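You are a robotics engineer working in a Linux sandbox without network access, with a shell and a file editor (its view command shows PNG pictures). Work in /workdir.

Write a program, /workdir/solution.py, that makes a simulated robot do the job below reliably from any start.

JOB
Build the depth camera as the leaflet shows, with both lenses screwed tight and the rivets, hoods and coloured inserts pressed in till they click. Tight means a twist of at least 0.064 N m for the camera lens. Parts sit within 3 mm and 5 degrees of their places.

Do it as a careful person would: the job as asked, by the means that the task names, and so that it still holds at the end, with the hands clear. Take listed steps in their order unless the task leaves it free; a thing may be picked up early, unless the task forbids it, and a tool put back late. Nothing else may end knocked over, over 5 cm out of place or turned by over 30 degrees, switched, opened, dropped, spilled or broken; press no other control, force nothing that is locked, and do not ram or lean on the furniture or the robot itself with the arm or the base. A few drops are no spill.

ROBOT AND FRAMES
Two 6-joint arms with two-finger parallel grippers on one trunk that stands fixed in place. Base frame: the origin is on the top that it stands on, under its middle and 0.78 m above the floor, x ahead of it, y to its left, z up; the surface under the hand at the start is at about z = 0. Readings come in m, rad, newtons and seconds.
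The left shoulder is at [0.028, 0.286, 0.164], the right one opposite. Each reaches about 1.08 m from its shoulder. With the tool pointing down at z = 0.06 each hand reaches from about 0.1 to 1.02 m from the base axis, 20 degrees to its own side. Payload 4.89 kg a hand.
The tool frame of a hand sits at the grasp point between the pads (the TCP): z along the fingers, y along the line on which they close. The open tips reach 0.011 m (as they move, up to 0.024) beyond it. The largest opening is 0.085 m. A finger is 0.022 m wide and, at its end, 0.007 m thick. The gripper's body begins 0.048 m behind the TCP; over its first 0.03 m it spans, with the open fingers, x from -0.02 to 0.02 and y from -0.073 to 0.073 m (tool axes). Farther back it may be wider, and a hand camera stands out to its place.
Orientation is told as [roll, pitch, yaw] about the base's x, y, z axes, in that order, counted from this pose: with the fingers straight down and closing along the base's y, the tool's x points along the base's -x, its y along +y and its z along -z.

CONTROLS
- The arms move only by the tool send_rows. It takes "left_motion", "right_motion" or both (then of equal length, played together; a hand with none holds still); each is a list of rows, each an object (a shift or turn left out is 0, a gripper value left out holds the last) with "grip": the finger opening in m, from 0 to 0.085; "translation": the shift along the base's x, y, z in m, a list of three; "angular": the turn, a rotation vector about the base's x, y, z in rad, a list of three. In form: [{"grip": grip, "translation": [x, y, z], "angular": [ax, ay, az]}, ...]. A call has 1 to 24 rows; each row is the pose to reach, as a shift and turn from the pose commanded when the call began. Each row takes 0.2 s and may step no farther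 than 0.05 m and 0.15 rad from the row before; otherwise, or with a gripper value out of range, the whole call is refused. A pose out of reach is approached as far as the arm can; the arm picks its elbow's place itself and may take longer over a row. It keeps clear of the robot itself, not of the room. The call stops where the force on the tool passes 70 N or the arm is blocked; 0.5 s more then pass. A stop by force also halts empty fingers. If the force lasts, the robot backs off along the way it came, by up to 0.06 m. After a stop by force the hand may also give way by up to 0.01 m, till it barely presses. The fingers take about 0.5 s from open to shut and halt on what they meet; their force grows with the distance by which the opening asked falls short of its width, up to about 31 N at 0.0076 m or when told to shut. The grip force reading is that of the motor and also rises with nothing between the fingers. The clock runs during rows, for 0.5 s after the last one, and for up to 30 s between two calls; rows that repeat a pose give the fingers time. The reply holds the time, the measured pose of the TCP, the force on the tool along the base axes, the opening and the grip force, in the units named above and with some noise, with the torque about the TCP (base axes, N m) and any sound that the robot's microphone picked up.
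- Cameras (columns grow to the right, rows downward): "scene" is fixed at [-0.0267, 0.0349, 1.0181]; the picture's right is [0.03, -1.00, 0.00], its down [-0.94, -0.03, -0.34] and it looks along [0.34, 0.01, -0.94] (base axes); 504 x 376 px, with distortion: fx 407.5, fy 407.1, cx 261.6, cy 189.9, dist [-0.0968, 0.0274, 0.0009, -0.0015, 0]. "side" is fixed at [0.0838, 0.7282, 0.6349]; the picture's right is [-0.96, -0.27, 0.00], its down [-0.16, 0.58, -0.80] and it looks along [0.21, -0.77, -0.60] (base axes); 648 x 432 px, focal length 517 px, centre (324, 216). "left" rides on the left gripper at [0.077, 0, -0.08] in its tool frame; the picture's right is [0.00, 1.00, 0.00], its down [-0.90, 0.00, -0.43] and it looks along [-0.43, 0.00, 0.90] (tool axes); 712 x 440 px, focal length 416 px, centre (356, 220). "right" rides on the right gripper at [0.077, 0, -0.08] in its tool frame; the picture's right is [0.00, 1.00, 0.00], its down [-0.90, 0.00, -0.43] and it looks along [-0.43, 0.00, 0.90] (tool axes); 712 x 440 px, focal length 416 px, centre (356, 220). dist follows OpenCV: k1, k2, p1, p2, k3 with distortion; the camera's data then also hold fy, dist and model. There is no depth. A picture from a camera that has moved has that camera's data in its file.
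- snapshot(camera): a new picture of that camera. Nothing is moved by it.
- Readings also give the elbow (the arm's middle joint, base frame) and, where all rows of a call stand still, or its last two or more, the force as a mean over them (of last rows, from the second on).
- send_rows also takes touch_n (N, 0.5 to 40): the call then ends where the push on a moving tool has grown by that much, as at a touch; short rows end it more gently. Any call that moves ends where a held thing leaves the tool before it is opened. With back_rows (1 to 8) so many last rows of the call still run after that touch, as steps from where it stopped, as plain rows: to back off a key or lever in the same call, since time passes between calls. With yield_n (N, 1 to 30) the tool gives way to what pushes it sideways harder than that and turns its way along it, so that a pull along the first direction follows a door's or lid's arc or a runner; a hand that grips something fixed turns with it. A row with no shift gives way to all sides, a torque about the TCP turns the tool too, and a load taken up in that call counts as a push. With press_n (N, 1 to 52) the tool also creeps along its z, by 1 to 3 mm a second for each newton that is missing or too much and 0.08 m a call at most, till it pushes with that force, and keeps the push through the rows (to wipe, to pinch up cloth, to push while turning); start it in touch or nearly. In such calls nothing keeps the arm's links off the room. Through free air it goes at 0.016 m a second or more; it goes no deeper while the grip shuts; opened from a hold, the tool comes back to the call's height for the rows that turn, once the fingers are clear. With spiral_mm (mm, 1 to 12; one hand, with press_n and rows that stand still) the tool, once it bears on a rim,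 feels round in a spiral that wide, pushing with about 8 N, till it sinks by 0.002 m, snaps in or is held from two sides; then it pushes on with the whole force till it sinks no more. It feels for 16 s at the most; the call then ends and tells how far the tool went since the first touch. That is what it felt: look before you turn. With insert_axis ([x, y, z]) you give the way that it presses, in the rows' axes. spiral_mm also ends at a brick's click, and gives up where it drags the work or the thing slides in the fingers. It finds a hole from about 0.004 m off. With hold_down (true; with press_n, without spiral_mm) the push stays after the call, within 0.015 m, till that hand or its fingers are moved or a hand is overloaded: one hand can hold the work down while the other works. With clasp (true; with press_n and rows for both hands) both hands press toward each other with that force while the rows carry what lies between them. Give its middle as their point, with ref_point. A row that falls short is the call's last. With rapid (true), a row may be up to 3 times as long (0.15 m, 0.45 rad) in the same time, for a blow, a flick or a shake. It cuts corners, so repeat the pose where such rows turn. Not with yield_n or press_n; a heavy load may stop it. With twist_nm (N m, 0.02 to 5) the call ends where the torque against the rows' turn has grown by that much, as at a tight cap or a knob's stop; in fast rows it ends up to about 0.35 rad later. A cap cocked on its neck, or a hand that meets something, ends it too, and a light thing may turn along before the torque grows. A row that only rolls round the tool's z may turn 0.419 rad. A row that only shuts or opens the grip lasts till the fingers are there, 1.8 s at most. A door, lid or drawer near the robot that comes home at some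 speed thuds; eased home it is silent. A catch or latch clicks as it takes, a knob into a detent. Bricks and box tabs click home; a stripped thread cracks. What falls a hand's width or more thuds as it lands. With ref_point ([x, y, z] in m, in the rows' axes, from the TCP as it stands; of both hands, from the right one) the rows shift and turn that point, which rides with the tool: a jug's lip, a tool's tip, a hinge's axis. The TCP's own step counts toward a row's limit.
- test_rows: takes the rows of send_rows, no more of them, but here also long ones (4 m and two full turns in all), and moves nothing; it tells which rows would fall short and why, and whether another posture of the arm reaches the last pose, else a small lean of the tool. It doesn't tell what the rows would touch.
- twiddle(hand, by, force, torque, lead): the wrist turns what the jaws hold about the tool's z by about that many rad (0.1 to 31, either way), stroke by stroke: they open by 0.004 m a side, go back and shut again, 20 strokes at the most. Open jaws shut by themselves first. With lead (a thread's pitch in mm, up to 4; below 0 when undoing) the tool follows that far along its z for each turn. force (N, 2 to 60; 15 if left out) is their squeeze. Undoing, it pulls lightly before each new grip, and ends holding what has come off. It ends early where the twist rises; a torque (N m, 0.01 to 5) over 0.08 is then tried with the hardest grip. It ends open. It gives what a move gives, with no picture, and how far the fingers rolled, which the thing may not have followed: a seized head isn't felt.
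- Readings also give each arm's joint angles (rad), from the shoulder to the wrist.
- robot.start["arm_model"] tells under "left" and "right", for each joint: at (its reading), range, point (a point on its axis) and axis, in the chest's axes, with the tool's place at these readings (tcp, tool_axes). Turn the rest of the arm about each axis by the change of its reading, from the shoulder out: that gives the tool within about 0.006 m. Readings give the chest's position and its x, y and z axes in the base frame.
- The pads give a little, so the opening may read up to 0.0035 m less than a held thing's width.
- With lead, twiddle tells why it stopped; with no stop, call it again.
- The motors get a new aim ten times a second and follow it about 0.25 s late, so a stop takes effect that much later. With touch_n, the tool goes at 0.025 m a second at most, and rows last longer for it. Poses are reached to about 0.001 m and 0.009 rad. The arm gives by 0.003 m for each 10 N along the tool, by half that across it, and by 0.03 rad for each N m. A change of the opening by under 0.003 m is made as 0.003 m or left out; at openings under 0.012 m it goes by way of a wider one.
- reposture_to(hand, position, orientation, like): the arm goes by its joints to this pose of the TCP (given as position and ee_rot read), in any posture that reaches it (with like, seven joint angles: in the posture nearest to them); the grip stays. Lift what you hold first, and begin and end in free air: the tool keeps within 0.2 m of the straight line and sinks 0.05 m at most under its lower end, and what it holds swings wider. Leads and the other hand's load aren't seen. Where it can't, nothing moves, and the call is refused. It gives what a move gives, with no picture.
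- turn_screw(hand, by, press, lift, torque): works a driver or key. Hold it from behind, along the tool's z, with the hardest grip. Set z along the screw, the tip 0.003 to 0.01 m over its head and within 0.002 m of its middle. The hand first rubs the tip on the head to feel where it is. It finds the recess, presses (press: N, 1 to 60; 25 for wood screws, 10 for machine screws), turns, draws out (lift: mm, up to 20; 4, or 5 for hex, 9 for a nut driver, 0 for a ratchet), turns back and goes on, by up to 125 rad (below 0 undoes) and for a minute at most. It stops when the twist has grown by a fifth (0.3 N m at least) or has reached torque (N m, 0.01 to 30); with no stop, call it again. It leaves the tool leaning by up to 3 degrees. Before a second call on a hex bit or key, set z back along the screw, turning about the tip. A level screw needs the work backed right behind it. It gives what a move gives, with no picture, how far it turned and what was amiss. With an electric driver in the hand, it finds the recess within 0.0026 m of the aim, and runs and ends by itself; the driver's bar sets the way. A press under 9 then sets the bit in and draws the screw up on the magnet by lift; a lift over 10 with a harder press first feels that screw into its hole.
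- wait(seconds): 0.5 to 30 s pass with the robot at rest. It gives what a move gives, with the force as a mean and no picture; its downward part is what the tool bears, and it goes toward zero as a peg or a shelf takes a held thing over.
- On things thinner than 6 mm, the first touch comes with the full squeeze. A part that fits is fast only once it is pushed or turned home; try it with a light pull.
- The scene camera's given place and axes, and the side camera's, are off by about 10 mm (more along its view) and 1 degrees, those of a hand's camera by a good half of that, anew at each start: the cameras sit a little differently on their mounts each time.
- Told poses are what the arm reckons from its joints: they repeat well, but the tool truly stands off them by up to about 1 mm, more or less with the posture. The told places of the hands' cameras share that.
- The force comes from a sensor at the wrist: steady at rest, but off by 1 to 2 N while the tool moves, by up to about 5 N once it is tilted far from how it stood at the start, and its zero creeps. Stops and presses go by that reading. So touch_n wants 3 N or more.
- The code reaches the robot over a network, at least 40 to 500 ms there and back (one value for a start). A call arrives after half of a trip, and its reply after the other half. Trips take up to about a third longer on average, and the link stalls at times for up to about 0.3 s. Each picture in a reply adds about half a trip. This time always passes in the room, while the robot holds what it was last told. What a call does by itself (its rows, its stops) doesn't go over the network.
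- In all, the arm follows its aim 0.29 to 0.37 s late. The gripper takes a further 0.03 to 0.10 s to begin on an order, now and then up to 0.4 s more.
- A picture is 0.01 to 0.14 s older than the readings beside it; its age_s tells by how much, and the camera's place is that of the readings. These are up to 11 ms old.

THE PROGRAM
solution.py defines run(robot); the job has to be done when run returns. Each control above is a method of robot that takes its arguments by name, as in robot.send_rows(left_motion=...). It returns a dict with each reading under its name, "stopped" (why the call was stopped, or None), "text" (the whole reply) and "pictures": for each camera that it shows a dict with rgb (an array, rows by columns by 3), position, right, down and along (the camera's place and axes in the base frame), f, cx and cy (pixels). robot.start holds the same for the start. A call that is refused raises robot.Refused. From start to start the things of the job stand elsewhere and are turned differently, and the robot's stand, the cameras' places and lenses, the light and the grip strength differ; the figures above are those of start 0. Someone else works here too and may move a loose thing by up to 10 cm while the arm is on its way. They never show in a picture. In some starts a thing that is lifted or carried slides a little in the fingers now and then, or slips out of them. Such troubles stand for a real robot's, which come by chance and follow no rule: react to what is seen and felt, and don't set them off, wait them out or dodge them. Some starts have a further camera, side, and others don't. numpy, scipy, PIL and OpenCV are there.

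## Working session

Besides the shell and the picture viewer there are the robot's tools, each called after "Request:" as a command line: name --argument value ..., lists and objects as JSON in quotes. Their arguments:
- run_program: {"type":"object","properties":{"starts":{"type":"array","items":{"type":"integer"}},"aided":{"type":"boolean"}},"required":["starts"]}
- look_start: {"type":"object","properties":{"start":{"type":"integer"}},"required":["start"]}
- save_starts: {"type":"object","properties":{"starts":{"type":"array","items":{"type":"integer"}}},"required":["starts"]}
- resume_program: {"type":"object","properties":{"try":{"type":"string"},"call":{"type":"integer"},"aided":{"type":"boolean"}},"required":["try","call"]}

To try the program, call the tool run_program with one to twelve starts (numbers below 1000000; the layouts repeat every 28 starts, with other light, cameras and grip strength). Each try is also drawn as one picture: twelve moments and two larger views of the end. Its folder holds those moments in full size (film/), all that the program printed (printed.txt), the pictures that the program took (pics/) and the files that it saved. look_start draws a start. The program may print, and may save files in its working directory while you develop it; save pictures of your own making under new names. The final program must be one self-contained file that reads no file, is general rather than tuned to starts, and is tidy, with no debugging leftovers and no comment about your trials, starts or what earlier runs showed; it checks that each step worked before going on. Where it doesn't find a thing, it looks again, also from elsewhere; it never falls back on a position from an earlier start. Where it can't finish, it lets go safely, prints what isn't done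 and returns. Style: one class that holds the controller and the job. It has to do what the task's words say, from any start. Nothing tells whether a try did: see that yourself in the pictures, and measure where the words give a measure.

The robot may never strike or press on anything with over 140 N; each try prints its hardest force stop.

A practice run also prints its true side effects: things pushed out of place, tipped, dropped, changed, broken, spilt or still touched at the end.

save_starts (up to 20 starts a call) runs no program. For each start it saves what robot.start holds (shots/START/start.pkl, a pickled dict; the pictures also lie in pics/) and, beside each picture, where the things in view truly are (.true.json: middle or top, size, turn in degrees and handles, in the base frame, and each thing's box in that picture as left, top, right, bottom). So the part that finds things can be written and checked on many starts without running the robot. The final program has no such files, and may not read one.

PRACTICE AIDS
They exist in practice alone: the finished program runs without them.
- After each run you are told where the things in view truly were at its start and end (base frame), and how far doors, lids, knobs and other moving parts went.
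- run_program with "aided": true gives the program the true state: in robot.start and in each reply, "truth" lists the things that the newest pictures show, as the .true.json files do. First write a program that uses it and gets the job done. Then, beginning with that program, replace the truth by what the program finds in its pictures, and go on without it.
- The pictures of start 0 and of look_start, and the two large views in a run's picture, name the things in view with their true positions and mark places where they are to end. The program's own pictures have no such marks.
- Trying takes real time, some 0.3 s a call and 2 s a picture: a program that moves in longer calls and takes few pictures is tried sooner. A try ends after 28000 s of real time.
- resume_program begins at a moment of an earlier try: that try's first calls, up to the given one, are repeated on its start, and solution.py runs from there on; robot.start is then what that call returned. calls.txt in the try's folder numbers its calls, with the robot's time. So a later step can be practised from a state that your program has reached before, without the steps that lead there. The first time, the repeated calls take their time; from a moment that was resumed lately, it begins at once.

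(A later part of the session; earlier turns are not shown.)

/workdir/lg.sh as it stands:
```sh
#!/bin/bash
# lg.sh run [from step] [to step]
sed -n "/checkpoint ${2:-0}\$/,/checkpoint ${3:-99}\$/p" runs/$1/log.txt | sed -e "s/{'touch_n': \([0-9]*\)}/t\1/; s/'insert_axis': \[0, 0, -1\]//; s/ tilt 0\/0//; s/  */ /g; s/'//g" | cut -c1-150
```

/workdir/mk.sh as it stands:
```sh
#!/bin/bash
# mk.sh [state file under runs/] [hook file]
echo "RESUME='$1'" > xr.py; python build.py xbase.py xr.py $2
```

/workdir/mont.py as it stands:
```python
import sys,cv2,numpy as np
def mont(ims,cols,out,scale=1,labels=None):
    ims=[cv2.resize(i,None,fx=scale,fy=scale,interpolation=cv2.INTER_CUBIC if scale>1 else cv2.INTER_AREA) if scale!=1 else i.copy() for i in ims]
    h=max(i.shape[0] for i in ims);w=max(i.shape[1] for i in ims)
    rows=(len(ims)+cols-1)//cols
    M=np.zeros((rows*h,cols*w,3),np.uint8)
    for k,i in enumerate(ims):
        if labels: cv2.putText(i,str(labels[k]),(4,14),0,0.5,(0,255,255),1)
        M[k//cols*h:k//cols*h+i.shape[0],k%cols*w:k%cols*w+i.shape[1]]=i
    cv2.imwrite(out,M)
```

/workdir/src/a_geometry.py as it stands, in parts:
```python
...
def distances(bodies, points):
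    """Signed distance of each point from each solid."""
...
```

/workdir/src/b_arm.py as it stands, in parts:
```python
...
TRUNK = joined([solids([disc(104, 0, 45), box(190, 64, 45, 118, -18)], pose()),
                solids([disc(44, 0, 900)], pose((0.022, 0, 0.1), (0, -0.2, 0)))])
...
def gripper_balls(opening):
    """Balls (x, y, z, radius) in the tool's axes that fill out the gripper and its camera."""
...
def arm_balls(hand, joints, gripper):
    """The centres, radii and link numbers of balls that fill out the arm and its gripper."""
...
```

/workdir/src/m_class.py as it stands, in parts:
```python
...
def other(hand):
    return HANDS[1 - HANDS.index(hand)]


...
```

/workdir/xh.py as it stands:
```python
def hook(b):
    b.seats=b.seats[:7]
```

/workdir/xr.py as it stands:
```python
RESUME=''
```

Request:
run_program --starts '[100,101,102,103,104,105,106,107,108,109]' --aided true

```text
start 100: the program ran to its end; ended at 1696 s after 826 calls; force stops 0; side effects: none; picture: runs/041_start100/film.png
truly, at the start (base frame, m): camera back middle [0.232, 0.032, 0.027], turned -90.0 degrees; circuit board middle [0.382, 0.152, 0.018], turned -90.0 degrees; image sensor middle [0.223, 0.309, 0.015], turned 50.0 degrees; image sensor middle [0.263, 0.37, 0.013], turned -14.0 degrees; dot projector middle [0.164, 0.024, 0.015], turned 159.0 degrees; heat sink middle [0.308, 0.267, 0.015], turned 122.0 degrees; camera cover middle [0.424, -0.121, 0.023], turned 102.0 degrees; push rivet middle [0.187, -0.318, 0.008], turned 1.0 degrees; camera lens middle [0.285, -0.108, 0.021], turned -24.0 degrees; lens hood middle [0.155, 0.094, 0.022], turned 133.0 degrees; push rivet middle [0.275, -0.249, 0.019], turned 7.0 degrees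; camera lens middle [0.21, -0.095, 0.021], turned 92.0 degrees; lens hood middle [0.313, -0.292, 0.023], turned -77.0 degrees; projector window middle [0.315, 0.115, 0.014], turned -2.0 degrees; status lens middle [0.308, -0.188, 0.012], turned 58.0 degrees; camera leaflet middle [0.525, 0.225, 0.133], turned -90.0 degrees
truly, at the end (base frame, m): camera back middle [0.243, 0.129, 0.027], turned 89.0 degrees; circuit board middle [0.243, 0.129, 0.031], turned 89.0 degrees; image sensor middle [0.243, 0.077, 0.039], turned 90.0 degrees; image sensor middle [0.244, 0.181, 0.039], turned 179.0 degrees; dot projector middle [0.243, 0.113, 0.039], turned -81.0 degrees; heat sink middle [0.243, 0.145, 0.039], turned -91.0 degrees; camera cover middle [0.243, 0.129, 0.041], turned 89.0 degrees; push rivet middle [0.242, 0.043, 0.053], turned -92.0 degrees; camera lens middle [0.244, 0.181, 0.065], turned 63.0 degrees; lens hood middle [0.244, 0.181, 0.07], turned -135.0 degrees; push rivet middle [0.244, 0.214, 0.053], turned 172.0 degrees; camera lens middle [0.242, 0.077, 0.065], turned 4.0 degrees; lens hood middle [0.242, 0.077, 0.07], turned 12.0 degrees; projector window middle [0.243, 0.113, 0.057], turned 87.0 degrees; status lens middle [0.243, 0.145, 0.057], turned -11.0 degrees
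Setback: the heat sink is not in the fingers
The depth camera is built.
calls 826 t 1695.8 cpu 185

start 101: the program ran to its end; ended at 774 s after 395 calls; force stops 0; side effects: camera rivet is still touched; picture: runs/041_start101/film.png
truly, at the start (base frame, m): camera back middle [0.219, -0.053, 0.026], turned -62.0 degrees; circuit board middle [0.432, 0.102, 0.018], turned -90.0 degrees; image sensor middle [0.269, 0.247, 0.015], turned -77.0 degrees; image sensor middle [0.336, 0.195, 0.015], turned 161.0 degrees; dot projector middle [0.415, 0.335, 0.009], turned -6.0 degrees; heat sink middle [0.202, 0.269, 0.011], turned -172.0 degrees; camera cover middle [0.444, -0.164, 0.023], turned 90.0 degrees; push rivet middle [0.309, -0.342, 0.014], turned -64.0 degrees; camera lens middle [0.371, -0.128, 0.021], turned -163.0 degrees; lens hood middle [0.34, 0.245, 0.023], turned -159.0 degrees; push rivet middle [0.349, -0.077, 0.014], turned -42.0 degrees; camera lens middle [0.361, -0.248, 0.021], turned -114.0 degrees; lens hood middle [0.213, -0.214, 0.023], turned 21.0 degrees; projector window middle [0.382, 0.11, 0.014], turned 19.0 degrees; status lens middle [0.306, -0.217, 0.012], turned 110.0 degrees; letter r middle [0.641, -0.304, 0.072], turned -101.0 degrees
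truly, at the end (base frame, m): camera back middle [0.262, -0.053, 0.027], turned -90.0 degrees; circuit board middle [0.262, -0.054, 0.031], turned -90.0 degrees; image sensor middle [0.262, -0.002, 0.039], turned -180.0 degrees; image sensor middle [0.262, -0.106, 0.039], turned 0.0 degrees; dot projector middle [0.262, -0.038, 0.039], turned 147.0 degrees; heat sink middle [0.262, -0.07, 0.039], turned -90.0 degrees; camera cover middle [0.262, -0.053, 0.041], turned -90.0 degrees; push rivet middle [0.063, -0.223, 0.615], turned -51.0 degrees; camera lens middle [0.371, -0.128, 0.021], turned -163.0 degrees; lens hood middle [0.34, 0.245, 0.023], turned -159.0 degrees; push rivet middle [0.349, -0.077, 0.014], turned -42.0 degrees; camera lens middle [0.361, -0.248, 0.021], turned -114.0 degrees; lens hood middle [0.213, -0.214, 0.023], turned 21.0 degrees; projector window middle [0.382, 0.11, 0.014], turned 19.0 degrees; status lens middle [0.306, -0.217, 0.012], turned 110.0 degrees
Setback: the dot projector is not in the fingers
Setback: the left hand does not make out the push rivet
Setback: no clear way for the right hand
Setback: no clear way for the right hand
Setback: no clear way for the right hand
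Setback: no clear way for the right hand
Setback: no clear way for the right hand
Setback: no clear way for the right hand
Setback: no clear way for the right hand
Setback: no clear way for the right hand
Not done: push rivet, push rivet, projector window, status lens, camera lens, camera lens, lens hood, lens hood
calls 395 t 774.3 cpu 192

start 102: the program did not end by itself; ended at 101 s after 49 calls; force stops 0; side effects: none; picture: runs/041_start102/film.png
truly, at the start (base frame, m): camera back middle [0.216, -0.11, 0.026], turned 172.0 degrees; circuit board middle [0.426, 0.102, 0.018], turned -91.0 degrees; image sensor middle [0.369, 0.215, 0.015], turned 115.0 degrees; image sensor middle [0.309, 0.287, 0.015], turned 28.0 degrees; dot projector middle [0.217, 0.047, 0.015], turned -91.0 degrees; heat sink middle [0.343, 0.143, 0.015], turned -126.0 degrees; camera cover middle [0.424, -0.143, 0.023], turned -91.0 degrees; push rivet middle [0.391, 0.082, 0.019], turned -8.0 degrees; camera lens middle [0.18, -0.199, 0.014], turned -89.0 degrees; lens hood middle [0.434, 0.264, 0.023], turned 153.0 degrees; push rivet middle [0.446, -0.36, 0.013], turned -96.0 degrees; camera lens middle [0.287, -0.372, 0.014], turned 0.0 degrees; lens hood middle [0.341, -0.272, 0.023], turned -62.0 degrees; projector window middle [0.227, 0.165, 0.014], turned 48.0 degrees; status lens middle [0.458, -0.31, 0.012], turned -81.0 degrees; letter r middle [0.641, -0.304, 0.072], turned -101.0 degrees
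truly, at the end (base frame, m): camera back middle [0.216, -0.11, 0.026], turned 172.0 degrees; circuit board middle [0.426, 0.102, 0.018], turned -91.0 degrees; image sensor middle [0.369, 0.215, 0.015], turned 115.0 degrees; image sensor middle [0.309, 0.287, 0.015], turned 28.0 degrees; dot projector middle [0.217, 0.047, 0.015], turned -91.0 degrees; heat sink middle [0.343, 0.143, 0.015], turned -126.0 degrees; camera cover middle [0.424, -0.143, 0.023], turned -91.0 degrees; push rivet middle [0.391, 0.082, 0.019], turned -8.0 degrees; camera lens middle [0.18, -0.199, 0.014], turned -89.0 degrees; lens hood middle [0.434, 0.264, 0.023], turned 153.0 degrees; push rivet middle [0.446, -0.36, 0.013], turned -96.0 degrees; camera lens middle [0.287, -0.372, 0.014], turned 0.0 degrees; lens hood middle [0.341, -0.272, 0.023], turned -62.0 degrees; projector window middle [0.227, 0.165, 0.014], turned 48.0 degrees; status lens middle [0.458, -0.31, 0.012], turned -81.0 degrees; camera kit board middle [0.335, -0.017, 0.01], turned -91.0 degrees

start 103: the program ran to its end; ended at 1710 s after 868 calls; force stops 0; side effects: none; picture: runs/041_start103/film.png
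truly, at the start (base frame, m): camera back middle [0.282, 0.032, 0.027], turned -90.0 degrees; circuit board middle [0.432, 0.152, 0.018], turned -90.0 degrees; image sensor middle [0.217, 0.37, 0.013], turned 90.0 degrees; image sensor middle [0.226, 0.155, 0.015], turned 165.0 degrees; dot projector middle [0.372, 0.121, 0.015], turned -55.0 degrees; heat sink middle [0.216, -0.015, 0.015], turned -133.0 degrees; camera cover middle [0.432, -0.093, 0.023], turned -90.0 degrees; push rivet middle [0.457, -0.224, 0.019], turned 86.0 degrees; camera lens middle [0.307, -0.269, 0.021], turned -149.0 degrees; lens hood middle [0.28, 0.17, 0.023], turned -120.0 degrees; push rivet middle [0.342, -0.133, 0.019], turned -167.0 degrees; camera lens middle [0.18, -0.309, 0.014], turned 110.0 degrees; lens hood middle [0.364, -0.31, 0.021], turned 3.0 degrees; projector window middle [0.223, 0.047, 0.014], turned 135.0 degrees; status lens middle [0.296, -0.184, 0.012], turned 156.0 degrees; letter r middle [0.641, -0.254, 0.072], turned -101.0 degrees
truly, at the end (base frame, m): camera back middle [0.303, 0.017, 0.027], turned 90.0 degrees; circuit board middle [0.304, 0.017, 0.031], turned 90.0 degrees; image sensor middle [0.304, 0.069, 0.039], turned 0.0 degrees; image sensor middle [0.304, -0.035, 0.039], turned -90.0 degrees; dot projector middle [0.304, 0.001, 0.039], turned 35.0 degrees; heat sink middle [0.304, 0.033, 0.039], turned 90.0 degrees; camera cover middle [0.303, 0.017, 0.041], turned 90.0 degrees; push rivet middle [0.304, -0.069, 0.053], turned -86.0 degrees; camera lens middle [0.304, -0.035, 0.065], turned 126.0 degrees; lens hood middle [0.304, -0.035, 0.07], turned -30.0 degrees; push rivet middle [0.303, 0.103, 0.053], turned 167.0 degrees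; camera lens middle [0.303, 0.069, 0.065], turned 157.0 degrees; lens hood middle [0.303, 0.069, 0.07], turned -89.0 degrees; projector window middle [0.303, 0.001, 0.057], turned 45.0 degrees; status lens middle [0.303, 0.033, 0.057], turned -129.0 degrees
Setback: the projector window is not where it was
The depth camera is built.
calls 868 t 1709.9 cpu 174

start 104: the program ran to its end; ended at 1716 s after 860 calls; force stops 0; side effects: none; picture: runs/041_start104/film.png
truly, at the start (base frame, m): camera back middle [0.163, -0.023, 0.025], turned 174.0 degrees; circuit board middle [0.382, 0.052, 0.018], turned -90.0 degrees; image sensor middle [0.152, 0.172, 0.013], turned 34.0 degrees; image sensor middle [0.368, 0.254, 0.015], turned -69.0 degrees; dot projector middle [0.147, 0.047, 0.009], turned -91.0 degrees; heat sink middle [0.223, 0.193, 0.015], turned 148.0 degrees; camera cover middle [0.427, -0.289, 0.022], turned -86.0 degrees; push rivet middle [0.325, -0.24, 0.019], turned -152.0 degrees; camera lens middle [0.321, -0.292, 0.021], turned -37.0 degrees; lens hood middle [0.387, 0.207, 0.023], turned -90.0 degrees; push rivet middle [0.34, -0.151, 0.019], turned -94.0 degrees; camera lens middle [0.393, -0.075, 0.021], turned -108.0 degrees; lens hood middle [0.169, -0.35, 0.023], turned -109.0 degrees; projector window middle [0.301, 0.095, 0.014], turned 28.0 degrees; status lens middle [0.298, -0.167, 0.012], turned -90.0 degrees; camera leaflet middle [0.525, 0.125, 0.133], turned -90.0 degrees
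truly, at the end (base frame, m): camera back middle [0.219, -0.097, 0.027], turned -89.0 degrees; circuit board middle [0.219, -0.097, 0.031], turned -89.0 degrees; image sensor middle [0.22, -0.148, 0.039], turned -178.0 degrees; image sensor middle [0.219, -0.045, 0.039], turned 91.0 degrees; dot projector middle [0.219, -0.08, 0.039], turned 170.0 degrees; heat sink middle [0.219, -0.112, 0.039], turned 91.0 degrees; camera cover middle [0.22, -0.097, 0.041], turned -89.0 degrees; push rivet middle [0.22, -0.183, 0.053], turned 153.0 degrees; camera lens middle [0.22, -0.149, 0.065], turned -123.0 degrees; lens hood middle [0.22, -0.149, 0.07], turned -169.0 degrees; push rivet middle [0.218, -0.011, 0.053], turned 96.0 degrees; camera lens middle [0.219, -0.045, 0.065], turned 171.0 degrees; lens hood middle [0.219, -0.045, 0.07], turned -62.0 degrees; projector window middle [0.219, -0.081, 0.057], turned -62.0 degrees; status lens middle [0.22, -0.113, 0.057], turned -168.0 degrees
The depth camera is built.
calls 860 t 1715.7 cpu 195

start 105: the program ran to its end; ended at 1836 s after 953 calls; force stops 0; side effects: none; picture: runs/041_start105/film.png
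truly, at the start (base frame, m): camera back middle [0.205, 0.02, 0.025], turned 20.0 degrees; circuit board middle [0.432, 0.102, 0.018], turned -90.0 degrees; image sensor middle [0.279, 0.319, 0.013], turned 159.0 degrees; image sensor middle [0.222, 0.252, 0.015], turned 178.0 degrees; dot projector middle [0.264, 0.255, 0.015], turned 0.0 degrees; heat sink middle [0.373, 0.076, 0.015], turned 79.0 degrees; camera cover middle [0.374, -0.147, 0.023], turned 179.0 degrees; push rivet middle [0.408, -0.237, 0.019], turned -171.0 degrees; camera lens middle [0.329, 0.111, 0.021], turned 5.0 degrees; lens hood middle [0.369, 0.215, 0.023], turned 26.0 degrees; push rivet middle [0.438, -0.009, 0.019], turned 104.0 degrees; camera lens middle [0.41, -0.322, 0.021], turned 39.0 degrees; lens hood middle [0.481, -0.307, 0.021], turned -122.0 degrees; projector window middle [0.347, 0.287, 0.014], turned -173.0 degrees; status lens middle [0.392, -0.041, 0.012], turned -88.0 degrees; camera leaflet middle [0.575, 0.175, 0.133], turned -90.0 degrees
truly, at the end (base frame, m): camera back middle [0.254, 0.057, 0.027], turned 90.0 degrees; circuit board middle [0.254, 0.057, 0.031], turned 90.0 degrees; image sensor middle [0.254, 0.108, 0.039], turned -90.0 degrees; image sensor middle [0.254, 0.004, 0.039], turned 90.0 degrees; dot projector middle [0.255, 0.04, 0.039], turned 90.0 degrees; heat sink middle [0.254, 0.072, 0.039], turned -90.0 degrees; camera cover middle [0.254, 0.057, 0.041], turned 90.0 degrees; push rivet middle [0.254, 0.143, 0.053], turned -21.0 degrees; camera lens middle [0.254, 0.109, 0.065], turned -77.0 degrees; lens hood middle [0.255, 0.005, 0.07], turned 116.0 degrees; push rivet middle [0.255, -0.029, 0.053], turned 97.0 degrees; camera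 lens middle [0.255, 0.005, 0.065], turned -46.0 degrees; lens hood middle [0.254, 0.109, 0.07], turned 147.0 degrees; projector window middle [0.255, 0.041, 0.057], turned 98.0 degrees; status lens middle [0.254, 0.073, 0.057], turned -173.0 degrees
Setback: the push rivet is not in the fingers
Setback: the push rivet is not where it was
Setback: the push rivet is not where it was
The depth camera is built.
calls 953 t 1836.3 cpu 184

start 106: the program ran to its end; ended at 916 s after 507 calls; force stops 0; side effects: none; picture: runs/041_start106/film.png
truly, at the start (base frame, m): camera back middle [0.232, 0.082, 0.027], turned -90.0 degrees; circuit board middle [0.382, 0.202, 0.018], turned -90.0 degrees; image sensor middle [0.286, 0.387, 0.015], turned -53.0 degrees; image sensor middle [0.369, 0.334, 0.015], turned -166.0 degrees; dot projector middle [0.139, 0.146, 0.009], turned -92.0 degrees; heat sink middle [0.22, 0.352, 0.015], turned -148.0 degrees; camera cover middle [0.417, -0.055, 0.023], turned 83.0 degrees; push rivet middle [0.288, 0.129, 0.019], turned 80.0 degrees; camera lens middle [0.358, -0.225, 0.021], turned -60.0 degrees; lens hood middle [0.165, 0.368, 0.023], turned 164.0 degrees; push rivet middle [0.364, -0.007, 0.019], turned -10.0 degrees; camera lens middle [0.32, -0.08, 0.021], turned -3.0 degrees; lens hood middle [0.153, -0.125, 0.021], turned -47.0 degrees; projector window middle [0.302, 0.156, 0.014], turned -44.0 degrees; status lens middle [0.41, -0.231, 0.012], turned 140.0 degrees; letter m middle [0.511, 0.012, 0.03], turned -98.0 degrees
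truly, at the end (base frame, m): camera back middle [0.212, 0.175, 0.027], turned 90.0 degrees; circuit board middle [0.213, 0.175, 0.031], turned 90.0 degrees; image sensor middle [0.212, 0.124, 0.039], turned -180.0 degrees; image sensor middle [0.212, 0.227, 0.039], turned -90.0 degrees; dot projector middle [0.213, 0.159, 0.039], turned 12.0 degrees; heat sink middle [0.212, 0.192, 0.039], turned 90.0 degrees; camera cover middle [0.213, 0.176, 0.041], turned 90.0 degrees; push rivet middle [0.213, 0.089, 0.053], turned -125.0 degrees; camera lens middle [0.358, -0.225, 0.021], turned -60.0 degrees; lens hood middle [0.165, 0.368, 0.023], turned 164.0 degrees; push rivet middle [0.212, 0.262, 0.054], turned 84.0 degrees; camera lens middle [0.32, -0.08, 0.021], turned -3.0 degrees; lens hood middle [0.152, -0.125, 0.021], turned -47.0 degrees; projector window middle [0.302, 0.156, 0.014], turned -44.0 degrees; status lens middle [0.41, -0.231, 0.012], turned 140.0 degrees
Setback: the circuit board is not in the fingers
Setback: the camera cover is not in the fingers
Setback: the left hand stopped on its way: out of reach
Setback: the left hand stopped on its way: out of reach
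Setback: the left hand stopped on its way: out of reach
Setback: the left hand stopped on its way: out of reach
Setback: the left hand stopped on its way: out of reach
Setback: the left hand stopped on its way: out of reach
Not done: push rivet, projector window, status lens, camera lens, camera lens, lens hood, lens hood
calls 507 t 915.6 cpu 158

start 107: the program ran to its end; ended at 1739 s after 891 calls; force stops 0; side effects: none; picture: runs/041_start107/film.png
truly, at the start (base frame, m): camera back middle [0.294, -0.043, 0.027], turned 91.0 degrees; circuit board middle [0.382, 0.052, 0.018], turned -90.0 degrees; image sensor middle [0.301, 0.14, 0.015], turned 110.0 degrees; image sensor middle [0.212, -0.143, 0.015], turned 164.0 degrees; dot projector middle [0.172, -0.015, 0.015], turned 9.0 degrees; heat sink middle [0.158, 0.041, 0.014], turned 100.0 degrees; camera cover middle [0.382, -0.193, 0.023], turned -90.0 degrees; push rivet middle [0.377, -0.348, 0.019], turned 162.0 degrees; camera lens middle [0.153, -0.151, 0.015], turned 29.0 degrees; lens hood middle [0.202, 0.249, 0.023], turned 102.0 degrees; push rivet middle [0.267, -0.37, 0.019], turned 52.0 degrees; camera lens middle [0.333, -0.425, 0.014], turned 0.0 degrees; lens hood middle [0.277, -0.202, 0.023], turned 164.0 degrees; projector window middle [0.349, 0.276, 0.009], turned 3.0 degrees; status lens middle [0.317, -0.263, 0.012], turned -174.0 degrees; camera leaflet middle [0.525, 0.125, 0.133], turned -90.0 degrees
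truly, at the end (base frame, m): camera back middle [0.283, -0.014, 0.027], turned -90.0 degrees; circuit board middle [0.283, -0.014, 0.031], turned -90.0 degrees; image sensor middle [0.283, -0.066, 0.039], turned 180.0 degrees; image sensor middle [0.283, 0.038, 0.039], turned -90.0 degrees; dot projector middle [0.283, 0.002, 0.039], turned -110.0 degrees; heat sink middle [0.283, -0.03, 0.039], turned -90.0 degrees; camera cover middle [0.284, -0.013, 0.041], turned -90.0 degrees; push rivet middle [0.283, -0.1, 0.053], turned 48.0 degrees; camera lens middle [0.284, 0.039, 0.065], turned -50.0 degrees; lens hood middle [0.283, -0.065, 0.07], turned 25.0 degrees; push rivet middle [0.284, 0.072, 0.053], turned 128.0 degrees; camera lens middle [0.283, -0.065, 0.065], turned 150.0 degrees; lens hood middle [0.284, 0.039, 0.07], turned 29.0 degrees; projector window middle [0.284, 0.003, 0.057], turned -136.0 degrees; status lens middle [0.284, -0.029, 0.057], turned 25.0 degrees
Setback: the lens hood is not where it was
The depth camera is built.
calls 891 t 1738.9 cpu 200

start 108: the program ran to its end; ended at 1463 s after 779 calls; force stops 0; side effects: none; picture: runs/041_start108/film.png
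truly, at the start (base frame, m): camera back middle [0.322, 0.163, 0.027], turned 95.0 degrees; circuit board middle [0.432, 0.202, 0.018], turned -90.0 degrees; image sensor middle [0.219, 0.113, 0.015], turned -19.0 degrees; image sensor middle [0.221, 0.05, 0.015], turned -70.0 degrees; dot projector middle [0.202, 0.348, 0.009], turned -58.0 degrees; heat sink middle [0.215, -0.009, 0.015], turned -9.0 degrees; camera cover middle [0.432, -0.043, 0.023], turned -90.0 degrees; push rivet middle [0.322, -0.073, 0.019], turned -147.0 degrees; camera lens middle [0.304, -0.225, 0.021], turned 146.0 degrees; lens hood middle [0.205, 0.168, 0.022], turned 94.0 degrees; push rivet middle [0.337, -0.031, 0.019], turned -73.0 degrees; camera lens middle [0.221, -0.06, 0.021], turned 170.0 degrees; lens hood middle [0.464, -0.182, 0.023], turned 107.0 degrees; projector window middle [0.268, 0.372, 0.014], turned 150.0 degrees; status lens middle [0.347, -0.102, 0.012], turned -155.0 degrees; letter r middle [0.641, -0.204, 0.072], turned -101.0 degrees
truly, at the end (base frame, m): camera back middle [0.323, 0.126, 0.027], turned 90.0 degrees; circuit board middle [0.324, 0.125, 0.031], turned 90.0 degrees; image sensor middle [0.324, 0.177, 0.039], turned 90.0 degrees; image sensor middle [0.324, 0.073, 0.039], turned 0.0 degrees; heat sink middle [0.324, 0.141, 0.039], turned 90.0 degrees; camera cover middle [0.323, 0.126, 0.041], turned 90.0 degrees; push rivet middle [0.323, 0.212, 0.053], turned -19.0 degrees; camera lens middle [0.323, 0.074, 0.065], turned -120.0 degrees; lens hood middle [0.323, 0.178, 0.07], turned -176.0 degrees; push rivet middle [0.323, 0.04, 0.053], turned 87.0 degrees; camera lens middle [0.323, 0.178, 0.065], turned 86.0 degrees; lens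 hood middle [0.323, 0.074, 0.07], turned -163.0 degrees; projector window middle [0.323, 0.11, 0.057], turned 61.0 degrees; status lens middle [0.323, 0.142, 0.057], turned 42.0 degrees
The depth camera is built.
calls 779 t 1463.1 cpu 169

start 109: the program did not end by itself; ended at 100 s after 51 calls; force stops 0; side effects: none; picture: runs/041_start109/film.png
truly, at the start (base frame, m): camera back middle [0.222, 0.113, 0.026], turned 167.0 degrees; circuit board middle [0.382, 0.152, 0.018], turned -90.0 degrees; image sensor middle [0.229, 0.034, 0.015], turned 109.0 degrees; image sensor middle [0.356, 0.291, 0.015], turned 78.0 degrees; dot projector middle [0.164, 0.224, 0.015], turned -46.0 degrees; heat sink middle [0.288, 0.01, 0.015], turned 147.0 degrees; camera cover middle [0.382, -0.093, 0.023], turned -90.0 degrees; push rivet middle [0.236, -0.094, 0.014], turned -99.0 degrees; camera lens middle [0.232, -0.327, 0.014], turned -180.0 degrees; lens hood middle [0.187, 0.318, 0.023], turned -36.0 degrees; push rivet middle [0.176, -0.123, 0.014], turned 105.0 degrees; camera lens middle [0.169, -0.017, 0.021], turned 32.0 degrees; lens hood middle [0.287, -0.286, 0.023], turned 115.0 degrees; projector window middle [0.318, 0.332, 0.014], turned 33.0 degrees; status lens middle [0.271, -0.053, 0.012], turned -1.0 degrees; letter r middle [0.591, -0.254, 0.072], turned -101.0 degrees
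truly, at the end (base frame, m): camera back middle [0.222, 0.113, 0.026], turned 167.0 degrees; circuit board middle [0.382, 0.152, 0.018], turned -90.0 degrees; image sensor middle [0.229, 0.034, 0.015], turned 109.0 degrees; image sensor middle [0.356, 0.291, 0.015], turned 78.0 degrees; dot projector middle [0.164, 0.224, 0.015], turned -46.0 degrees; heat sink middle [0.288, 0.01, 0.015], turned 147.0 degrees; camera cover middle [0.382, -0.093, 0.023], turned -90.0 degrees; push rivet middle [0.236, -0.094, 0.014], turned -99.0 degrees; camera lens middle [0.232, -0.327, 0.014], turned -180.0 degrees; lens hood middle [0.187, 0.318, 0.023], turned -36.0 degrees; push rivet middle [0.176, -0.123, 0.014], turned 105.0 degrees; camera lens middle [0.169, -0.017, 0.021], turned 32.0 degrees; lens hood middle [0.287, -0.286, 0.023], turned 115.0 degrees; projector window middle [0.318, 0.332, 0.014], turned 33.0 degrees; status lens middle [0.271, -0.053, 0.012], turned -1.0 degrees; camera kit board middle [0.292, 0.032, 0.01], turned -90.0 degrees
```

```bash
cd /workdir; for s in 102 109; do ls -la --time-style=full-iso runs/041_start$s | cut -c24-; cat runs/041_start$s/printed.txt runs/041_start$s/log.txt; tail -2 runs/041_start$s/calls.txt; done; for s in 100 103 104 107; do python - <<E
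import os
d='runs/041_start$s/'
print($s,os.path.getmtime(d+'state_0.pkl')-os.path.getmtime(d+'solution.py'))
E
done
```

```text
nt    4096 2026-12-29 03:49:45.794907478 +0000 .
nt    4096 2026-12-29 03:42:49.798892273 +0000 ..
nt     948 1970-01-01 00:00:00.000000000 +0000 calls.txt
nt    4096 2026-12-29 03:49:45.230907457 +0000 film
nt 1620095 1970-01-01 00:00:00.000000000 +0000 film.png
nt     183 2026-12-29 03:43:23.858893518 +0000 log.txt
nt    4096 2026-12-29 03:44:00.728792874 +0000 pics
nt       0 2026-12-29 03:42:19.481551239 +0000 printed.txt
nt  111955 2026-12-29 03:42:19.172476317 +0000 solution.py
19 39   mount l [ -1.6   2.6 -11.4] [-0.9 -0.6  0.4] share 0.73 err[ 0.1 -0.3 -0. ] tilt 0/0
30 63   mount r [ 0.9 -1.7 -5.6] [-0.7  0.2 -0.6] share 0.78 err[ 0.8 -0.4 -0. ] tilt 0/0
48 100.3 s send_rows
49 100.6 s snapshot

nt    4096 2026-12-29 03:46:02.102899302 +0000 .
nt    4096 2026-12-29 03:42:49.798892273 +0000 ..
nt     987 1970-01-01 00:00:00.000000000 +0000 calls.txt
nt    4096 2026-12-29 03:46:01.818899292 +0000 film
nt 1586243 1970-01-01 00:00:00.000000000 +0000 film.png
nt     177 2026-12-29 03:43:26.210893604 +0000 log.txt
nt    4096 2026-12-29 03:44:01.539946966 +0000 pics
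nt       0 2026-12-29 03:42:19.210235215 +0000 printed.txt
nt  111955 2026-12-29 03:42:18.906028063 +0000 solution.py
20 42   mount l [ 0.1 -1.8  7.9] [-0.4  0.5 -0.2] share 0.83 err[ 0.1  0.  -0. ] tilt 0/0
32 65   mount r [ 2.3 -0.6 -0.4] [0.1 0.2 0.3] share 0.74 err[-0.1 -0.2 -0. ] tilt 0/0
50 100.2 s send_rows
51 100.3 s snapshot
100 584.1521291732788
103 531.6015291213989
104 616.4666526317596
107 614.4841094017029
```

```bash
cd /workdir && ./lg.sh 041_start101 7 | head -20; echo; ./lg.sh 041_start106 8 | head -24
```

```text
357 706 == checkpoint 7
364 715 inspect r push rivet flat share 0.66 moved [0.8 0.1 0.2] err[ 0.6 -0.2 0.1] tilt 92/93
364 715 take hand over r cost -0.1 lean 0.04 open 5/19
369 727 hand over
372 736 cmd l {} [240.4 -30.9 258.9] F [ 0.4 2. -0.1] Mz -0.11 out of reach 
374 737 cmd l {} [240.3 -30.7 259. ] F [ 0.6 2. -0.1] Mz -0.1 out of reach 
376 738 cmd l {} [240.3 -30.7 259. ] F [0.6 2.1 0. ] Mz -0.1 out of reach 
377 738 !! SETBACK 7 the left hand does not make out the push rivet
379 741 cmd l {} [239.2 -31. 260.1] F [ 0.7 2. -0.3] Mz -0.11 out of reach 
381 744 cmd l {} [239.3 -31.1 260.1] F [ 0.7 1.9 -0.1] Mz -0.09 out of reach 
383 748 cmd l {} [239.3 -31. 260.1] F [ 0.7 2. -0.2] Mz -0.11 out of reach 
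385 751 cmd l {} [239.3 -31.1 260.1] F [ 0.8 1.9 -0.4] Mz -0.1 out of reach 
387 755 cmd l {} [239.3 -31.1 260.1] F [ 0.8 2. -0.2] Mz -0.1 out of reach 
389 758 cmd l {} [239.3 -31.1 260.1] F [ 0.7 1.8 -0.5] Mz -0.1 out of reach 
391 762 cmd l {} [239.3 -31.1 260.1] F [ 0.5 1.9 -0.2] Mz -0.11 out of reach 
393 765 cmd l {} [239.3 -31.1 260.1] F [ 0.8 1.9 -0.4] Mz -0.1 out of reach 

406 754 == checkpoint 8
411 764 inspect r push rivet flat share 0.68 moved [ 0.3 -0.5 -0.1] err[ 0.4 -0.1 -0.1] tilt 180/180
411 764 take hand over r cost 1.9 lean 0.55 open 5/19
416 776 hand over
438 821 host cover 3 shares [0.76, 0.85] moved [ 0.3 -0.1 -0.3] err[-0.7 -0.3 -0.8]
438 821 hold [-0. 0. 1.] dip 0.0 after err[-0. -1. -0.3]
443 830 cmd l t4 [212.4 261.4 87. ] F [-0.9 -0.8 -0.4] Mz 0.03 11 ; 
444 832 cmd l t8 [212.5 261.4 83.1] F [-1. -0.6 0.4] Mz 0.0 7 ; 
444 832 release at [-0.7 -0.3 1.4] F [-1. -0.6 0.4]
452 841 cmd l {} [181.2 251.5 154.4] F [-0.8 -0.6 -0.5] Mz 0.01 out of reach 
453 841 host cover 3 shares [0.73, 0.79] moved [0.2 0.1 0.1] err[-0.5 -0.2 -0.7]
453 841 confirm share 0.71 [-0.1 0.1 0.7] err[ 0.3 -0.2 -1.5]
454 844 cmd l {} [182.8 252.2 152.3] F [-1.2 -0.8 -0.4] Mz 0.01 out of reach 
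454 844 !! SETBACK 8 the left hand stopped on its way: out of reach
462 854 cmd l {} [181. 252.1 154.3] F [-1. -1. -0.1] Mz 0.01 out of reach 
463 854 host cover 3 shares [0.71, 0.79] moved [ 0. -0.1 -0.1] err[-0.5 -0.3 -0.8]
463 854 confirm share 0.72 [-0.1 0. 0.7] err[ 0.4 -0.3 -1.7]
464 856 cmd l {} [181.5 252.6 153.5] F [-1. 0.3 -0.2] Mz -0.01 out of reach 
464 856 !! SETBACK 8 the left hand stopped on its way: out of reach
472 867 cmd l {} [179.8 251.4 155.5] F [-0.8 -0.7 -0.3] Mz 0.02 out of reach 
473 867 host cover 3 shares [0.74, 0.76] moved [-0. 0.2 -0. ] err[-0.6 -0.1 -0.8]
473 867 confirm share 0.74 [0. 0. 0.7] err[ 0.3 -0.1 -1.7]
474 869 cmd l {} [180.6 251.9 154.7] F [-0.5 -0.9 0.1] Mz -0.02 out of reach 
474 869 !! SETBACK 8 the left hand stopped on its way: out of reach
```

Request:
resume_program --try "041_start101" --call 372

```text
start 101: the program ran to its end; ended at 737 s after 7 calls; force stops 0; side effects: camera rivet is still touched; picture: runs/042_start101/film.png
truly, at the start (base frame, m): camera back middle [0.219, -0.053, 0.026], turned -62.0 degrees; circuit board middle [0.432, 0.102, 0.018], turned -90.0 degrees; image sensor middle [0.269, 0.247, 0.015], turned -77.0 degrees; image sensor middle [0.336, 0.195, 0.015], turned 161.0 degrees; dot projector middle [0.415, 0.335, 0.009], turned -6.0 degrees; heat sink middle [0.202, 0.269, 0.011], turned -172.0 degrees; camera cover middle [0.444, -0.164, 0.023], turned 90.0 degrees; push rivet middle [0.309, -0.342, 0.014], turned -64.0 degrees; camera lens middle [0.371, -0.128, 0.021], turned -163.0 degrees; lens hood middle [0.34, 0.245, 0.023], turned -159.0 degrees; push rivet middle [0.349, -0.077, 0.014], turned -42.0 degrees; camera lens middle [0.361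, -0.248, 0.021], turned -114.0 degrees; lens hood middle [0.213, -0.214, 0.023], turned 21.0 degrees; projector window middle [0.382, 0.11, 0.014], turned 19.0 degrees; status lens middle [0.306, -0.217, 0.012], turned 110.0 degrees; letter r middle [0.641, -0.304, 0.072], turned -101.0 degrees
truly, at the end (base frame, m): camera back middle [0.262, -0.053, 0.027], turned -90.0 degrees; circuit board middle [0.262, -0.054, 0.031], turned -90.0 degrees; image sensor middle [0.262, -0.002, 0.039], turned -180.0 degrees; image sensor middle [0.262, -0.106, 0.039], turned 0.0 degrees; dot projector middle [0.262, -0.038, 0.039], turned 147.0 degrees; heat sink middle [0.262, -0.07, 0.039], turned -90.0 degrees; camera cover middle [0.262, -0.053, 0.041], turned -90.0 degrees; push rivet middle [0.398, -0.095, 0.163], turned 25.0 degrees; camera lens middle [0.371, -0.128, 0.021], turned -163.0 degrees; lens hood middle [0.34, 0.245, 0.023], turned -159.0 degrees; push rivet middle [0.349, -0.077, 0.014], turned -42.0 degrees; camera lens middle [0.361, -0.248, 0.021], turned -114.0 degrees; lens hood middle [0.213, -0.214, 0.023], turned 21.0 degrees; projector window middle [0.382, 0.11, 0.014], turned 19.0 degrees; status lens middle [0.306, -0.217, 0.012], turned 110.0 degrees; camera kit board middle [0.342, -0.018, 0.01], turned -90.0 degrees
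t: 735.8
left_position: [0.2405, -0.0309, 0.2589]
left_ee_rot: [0.438, 0.01, -1.218]
left_force: [0.4, 2.0, -0.1]
left_moment: [-0.25, 0.05, -0.11]
left_gripper_width: 0.0404
left_gripper_force: 0.1
left_joint angles: [1.126, 0.005, 0.0, 1.861, 1.899, 2.009, -0.103]
left_elbow: [0.0549, 0.415, 0.5889]
left hand out of reach, approached as far as the arm can: row 16 (row 16: the arm would meet the other arm; short by 
left [1.13, 0.0, 1.86, 1.9, 2.01, -0.1] 0.0404 [240.5 -30.9 258.9]
right [0.53, 0.43, 1.47, 1.23, 1.69, 0.38] 0.0052 [418.9 -85.6 173. ]
room [0.1]
[1. 0. 0.] {'stopped': None, 'every row is in reach': ''} every row is in reach
[0. 1. 0.]  every row is in reach
[0. 0. 1.]  every row is in reach
[-1. -0. -0.]  every row is in reach
[-0. -1. -0.]  left hand would fall short: row 1, 2 (row 1: the arm would meet the other arm; short by 0.02 m and 0.0 rad; no clear posture reaches the last pose from here; it does with the tool turned by [-0.087, 0.244, 0.0] rad about the base axes)
[-0. -0. -1.]  every row is in reach
[-0.4 -0.2  0.9]  left hand would fall short: row 1, 2 (row 1: the arm would meet the other arm; short by 0.019 m and 0.0 rad; no clear posture reaches the last pose from here; it does with the tool turned by [-0.087, 0.244, 0.0] rad about the base axes)
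calls 364 t 735.8 cpu 1
```

```bash
cd /workdir && sed -i "s/print(b.reading\['text'\]\[:420\])/print(re.findall('.*out of reach.*',b.reading['text']))/; s/\[:330\]/[:130]/" xh.py && ./mk.sh 041_start106/state_8.pkl xh.py; cat > t.py <<'E'
from dev import *
def gaps(h,q,oq,op=0.04,oop=0.005):
    c,r,l=arm_balls(h,np.array([q]),gripper_balls(op));oc,orr,ol=arm_balls(other(h),np.array([oq]),gripper_balls(oop))
    D=np.linalg.norm(c[0][:,None]-oc[0][None],axis=2)-r[:,None]-orr
    for k in np.argsort(D.ravel())[:6]:
        i,j=np.unravel_index(k,D.shape);print('%.1f'%(D[i,j]*1e3),l[i],r[i],c[0][i],ol[j],orr[j],oc[0][j])
if __name__=='__main__': gaps('left',[1.126,0.005,1.861,1.899,2.009,-0.103],[0.53, 0.43, 1.47, 1.23, 1.69, 0.38])
E
python t.py
```

```text
2029 lines
44.8 7 0.042 [ 0.14 -0.07  0.5 ] 3 0.056 [ 0.14 -0.2   0.55]
55.4 6 0.042 [ 0.14 -0.07  0.48] 3 0.056 [ 0.14 -0.2   0.55]
55.4 7 0.042 [ 0.14 -0.07  0.5 ] 2 0.052 [ 0.13 -0.22  0.52]
56.1 7 0.042 [ 0.14 -0.07  0.5 ] 2 0.052 [ 0.14 -0.21  0.55]
62.3 6 0.042 [ 0.14 -0.07  0.48] 2 0.052 [ 0.13 -0.22  0.52]
62.9 7 0.042 [ 0.15 -0.07  0.47] 3 0.056 [ 0.14 -0.2   0.55]
```

Request:
resume_program --try "041_start106" --call 452

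```text
start 106: the program ran to its end; ended at 842 s after 7 calls; force stops 0; side effects: none; picture: runs/043_start106/film.png
truly, at the start (base frame, m): camera back middle [0.232, 0.082, 0.027], turned -90.0 degrees; circuit board middle [0.382, 0.202, 0.018], turned -90.0 degrees; image sensor middle [0.286, 0.387, 0.015], turned -53.0 degrees; image sensor middle [0.369, 0.334, 0.015], turned -166.0 degrees; dot projector middle [0.139, 0.146, 0.009], turned -92.0 degrees; heat sink middle [0.22, 0.352, 0.015], turned -148.0 degrees; camera cover middle [0.417, -0.055, 0.023], turned 83.0 degrees; push rivet middle [0.288, 0.129, 0.019], turned 80.0 degrees; camera lens middle [0.358, -0.225, 0.021], turned -60.0 degrees; lens hood middle [0.165, 0.368, 0.023], turned 164.0 degrees; push rivet middle [0.364, -0.007, 0.019], turned -10.0 degrees; camera lens middle [0.32, -0.08, 0.021], turned -3.0 degrees; lens hood middle [0.153, -0.125, 0.021], turned -47.0 degrees; projector window middle [0.302, 0.156, 0.014], turned -44.0 degrees; status lens middle [0.41, -0.231, 0.012], turned 140.0 degrees; letter m middle [0.511, 0.012, 0.03], turned -98.0 degrees
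truly, at the end (base frame, m): camera back middle [0.212, 0.175, 0.027], turned 90.0 degrees; circuit board middle [0.213, 0.175, 0.031], turned 90.0 degrees; image sensor middle [0.212, 0.124, 0.039], turned -180.0 degrees; image sensor middle [0.212, 0.227, 0.039], turned -90.0 degrees; dot projector middle [0.213, 0.159, 0.039], turned 12.0 degrees; heat sink middle [0.212, 0.192, 0.039], turned 90.0 degrees; camera cover middle [0.213, 0.176, 0.041], turned 90.0 degrees; push rivet middle [0.213, 0.089, 0.053], turned -125.0 degrees; camera lens middle [0.358, -0.225, 0.021], turned -60.0 degrees; lens hood middle [0.165, 0.368, 0.023], turned 164.0 degrees; push rivet middle [0.212, 0.262, 0.054], turned 84.0 degrees; camera lens middle [0.32, -0.08, 0.021], turned -3.0 degrees; lens hood middle [0.152, -0.125, 0.021], turned -47.0 degrees; projector window middle [0.302, 0.156, 0.014], turned -44.0 degrees; status lens middle [0.41, -0.231, 0.012], turned 140.0 degrees; camera kit board middle [0.292, 0.082, 0.01], turned -90.0 degrees
["left hand out of reach, approached as far as the arm can: row 2 (row 2: the arm would meet the robot's body; short by 0.023 m and 0.0 rad)"]
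left [0.25, -0.9, 2.55, 1.66, 1.57, 1.81] 0.085 [181.2 251.5 154.5]
right [0.81, -0.4, 1.0, 0.6, 1.58, 0.11] 0.0208 [  72.5 -214.8  636.9]
room [0.1]
[1. 0. 0.] {'stopped': None, 'every row is in reach': ''} every row is in reach
[0. 1. 0.]  left hand would fall short: row 1, 2 (row 1: the arm would meet the robot's body; short by 0.02 m and 0.0 rad; no clear posture re
[0. 0. 1.]  every row is in reach
[-1. -0. -0.]  left hand would fall short: row 1, 2 (row 1: the arm would meet the robot's body; short by 0.02 m and 0.0 rad; no clear posture re
[-0. -1. -0.]  every row is in reach
[-0. -0. -1.]  left hand would fall short: row 1, 2 (row 1: the arm would meet the robot's body; short by 0.02 m and 0.0 rad; no clear posture re
[ 0. -0.  1.]  every row is in reach
calls 413 t 841.4 cpu 1
```

```bash
cd /workdir && cat > t2.py <<'E'
from dev import *
def own(h,q,op):
    c,r,l=arm_balls(h,np.array([q]),gripper_balls(op));c=c[0];far,near=l>=5,l<=2
    D=np.linalg.norm(c[far][:,None]-c[near][None],axis=2)-r[far][:,None]-r[near]
    for k in np.argsort(D.ravel())[:3]:
        i,j=np.unravel_index(k,D.shape);print('%.1f'%(D[i,j]*1e3),l[far][i],r[far][i],c[far][i],l[near][j],r[near][j],c[near][j])
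    d=distances(TRUNK,c).min(1)-r;k=np.argmin(d);print('trunk',d[k]*1e3,l[k],c[k])
own('left',[0.25, -0.9, 2.55, 1.66, 1.57, 1.81],0.085)
E
python t2.py; cat src/a_geometry.py | sed -n 1,166p
```

```text
33.7 8 0.017 [0.13 0.25 0.2 ] 1 0.06 [0.02 0.27 0.16]
36.2 8 0.017 [0.13 0.25 0.2 ] 1 0.06 [0.03 0.3  0.16]
37.9 8 0.018000000000000002 [0.12 0.25 0.22] 1 0.06 [0.02 0.27 0.16]
trunk 179.37328868613744 1 [0.02 0.27 0.16]
"""Builds the depth camera of the leaflet with two arms and their hand cameras.

Poses are 4 x 4 matrices in the base frame. Every part has its origin in the middle of its
underside and its z axis upward, as it sits in the finished camera.
"""
import itertools
import re

import cv2
import numpy as np
from scipy.spatial.transform import Rotation

MM = 0.001
UP = np.array([0.0, 0.0, 1.0])
HANDS = ("left", "right")


class Record:
    """A plain bundle of named values."""

    def __init__(self, **fields):
        vars(self).update(fields)


# ---------------------------------------------------------------- poses and solids

def pose(shift=(0, 0, 0), turn=(0, 0, 0)):
    """The pose with this origin, turned by this rotation vector."""
    out = np.eye(4)
    out[:3, :3] = cv2.Rodrigues(np.array(turn, float))[0]
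    out[:3, 3] = shift
    return out


def frame(origin, x, z):
    """The pose with this origin and z axis whose x axis lies nearest to x."""
    z = unit(z)
    x = unit(x - np.dot(x, z) * z)
    out = np.eye(4)
    out[:3] = np.column_stack([x, np.cross(z, x), z, origin])
    return out


def unit(v):
    return v / (np.linalg.norm(v, axis=-1, keepdims=True) + 1e-12)


def inverse(at):
    return np.linalg.inv(at)


def apply(at, points):
    return np.asarray(points) @ at[:3, :3].T + at[:3, 3]


def shifted(at, shift):
    return pose(shift) @ at


def turned(at, pivot, turn):
    return pose(pivot, turn) @ shifted(at, -pivot)


def turn_between(a, b):
    return Rotation.from_matrix(b[:3, :3] @ a[:3, :3].T).as_rotvec()


def angle_between(a, b):
    return np.arccos(np.clip(np.dot(unit(a), unit(b)), -1, 1))


def blend(a, b, share):
    """The pose this share of the straight way from a to b."""
    out = pose(turn=share * turn_between(a, b)) @ a
    out[:3, 3] = a[:3, 3] + share * (b[:3, 3] - a[:3, 3])
    return out


def heading(angle):
    return np.array([np.cos(angle), np.sin(angle), 0.0])


def box(length, width, bottom, top, x=0.0, y=0.0):
    """A block, in millimetres; without height it is an outline drawn on a face."""
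    return np.array([x, y, (bottom + top) / 2, length / 2, width / 2, (top - bottom) / 2, 0]) * MM


def disc(diameter, bottom, top, x=0.0, y=0.0):
    """An upright cylinder, in millimetres; without height it is a circle drawn on a face."""
    return box(diameter, diameter, bottom, top, x, y) + [0, 0, 0, 0, 0, 0, 1]


def solids(pieces, at):
    """The pieces that have a height, placed at a pose: rows of centre, half size, roundness, axes."""
    pieces = np.array([piece for piece in pieces if piece[5] > 0])
    axes = np.tile(at[:3, :3].ravel(), (len(pieces), 1))
    return np.hstack([apply(at, pieces[:, :3]), pieces[:, 3:], axes])


def joined(groups):
    return np.vstack([np.zeros((0, 16)), *groups])


def in_solid_axes(bodies, vectors, origin=1.0):
    """Points (or, with origin 0, directions) in the axes of each solid: shape (point, solid, 3)."""
    axes = bodies[:, 7:].reshape(-1, 3, 3)
    turned = (vectors @ axes.transpose(1, 0, 2).reshape(3, -1)).reshape(len(vectors), -1, 3)
    return turned - origin * np.einsum("mi,mij->mj", bodies[:, :3], axes)


def distances(bodies, points):
    """Signed distance of each point from each solid."""
    local = np.abs(in_solid_axes(bodies, points))
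    is_round = bodies[:, 6] > 0
    a = np.where(is_round, np.hypot(local[..., 0], local[..., 1]), local[..., 0]) - bodies[:, 3]
    b = np.where(is_round, -1.0, local[..., 1] - bodies[:, 4])
    c = local[..., 2] - bodies[:, 5]
    outside = np.sqrt(np.maximum(a, 0) ** 2 + np.maximum(b, 0) ** 2 + np.maximum(c, 0) ** 2)
    return outside + np.minimum(np.maximum(np.maximum(a, b), c), 0)


def hidden(bodies, points, eye):
    """Tells for each point whether a solid stands between it and the eye."""
    if not len(bodies) or not len(points):
        return np.zeros(len(points), bool)
    start = in_solid_axes(bodies, points)
    ray = in_solid_axes(bodies, eye - points, 0.0) + 1e-12
    half = np.maximum(bodies[:, 3:6] - 0.12 * MM, 0.05 * MM)
    middle, spread = -start / ray, np.abs(half / ray)
    enter, leave = (middle - spread).max(2), (middle + spread).min(2)
    flat = (ray[..., :2] ** 2).sum(2)
    nearest = -(start[..., :2] * ray[..., :2]).sum(2) / flat
    chord = nearest ** 2 - ((start[..., :2] ** 2).sum(2) - half[:, 0] ** 2) / flat
    chord = np.where(bodies[:, 6] > 0, np.sqrt(np.maximum(chord, 0)), np.inf)
    enter, leave = np.maximum(enter, nearest - chord), np.minimum(leave, nearest + chord)
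    return ((enter < leave) & (leave > 0) & (leave < 0.97)).any(1)


def shape(pieces, spacing=1.5, **facts):
    """A part's model: its pieces, points along their edges, and what else is known of it."""
    points, tangents, owners = [], [], []

    def add(owner, along, tangent):
        points.append(along)
        tangents.append(np.broadcast_to(tangent, along.shape))
        owners.append(np.full(len(along), owner))

    for owner, piece in enumerate(pieces):
        centre, half = piece[:3], piece[3:6]
        if piece[6]:
            count = max(10, int(2 * np.pi * half[0] / (spacing * MM)))
            rim = np.array([heading(a) for a in np.arange(count) * 2 * np.pi / count])
            for level in {-half[2], half[2]}:
                add(owner, centre + rim * half[0] + level * UP, np.cross(UP, rim))
            continue
        for axis, direction in enumerate(np.eye(3)):
            count = int(2 * half[axis] / (spacing * MM) - 0.5)
            steps = (np.arange(count) - (count - 1) / 2) * spacing * MM
            for corner in {tuple(half * signs * (1 - direction)) for signs in itertools.product((-1, 1), repeat=3)}:
                add(owner, centre + corner + steps[:, None] * direction, direction)
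    table = np.array(pieces)
    low, high = (table[:, :3] - table[:, 3:6]).min(0), (table[:, :3] + table[:, 3:6]).max(0)
    return Record(pieces=pieces, points=np.vstack(points), tangents=np.vstack(tangents),
                  owners=np.concatenate(owners), spacing=spacing * MM, height=high[2], size=high - low,
                  middle=(low + high) / 2, radius=np.linalg.norm(high - low) / 2, **facts)
```

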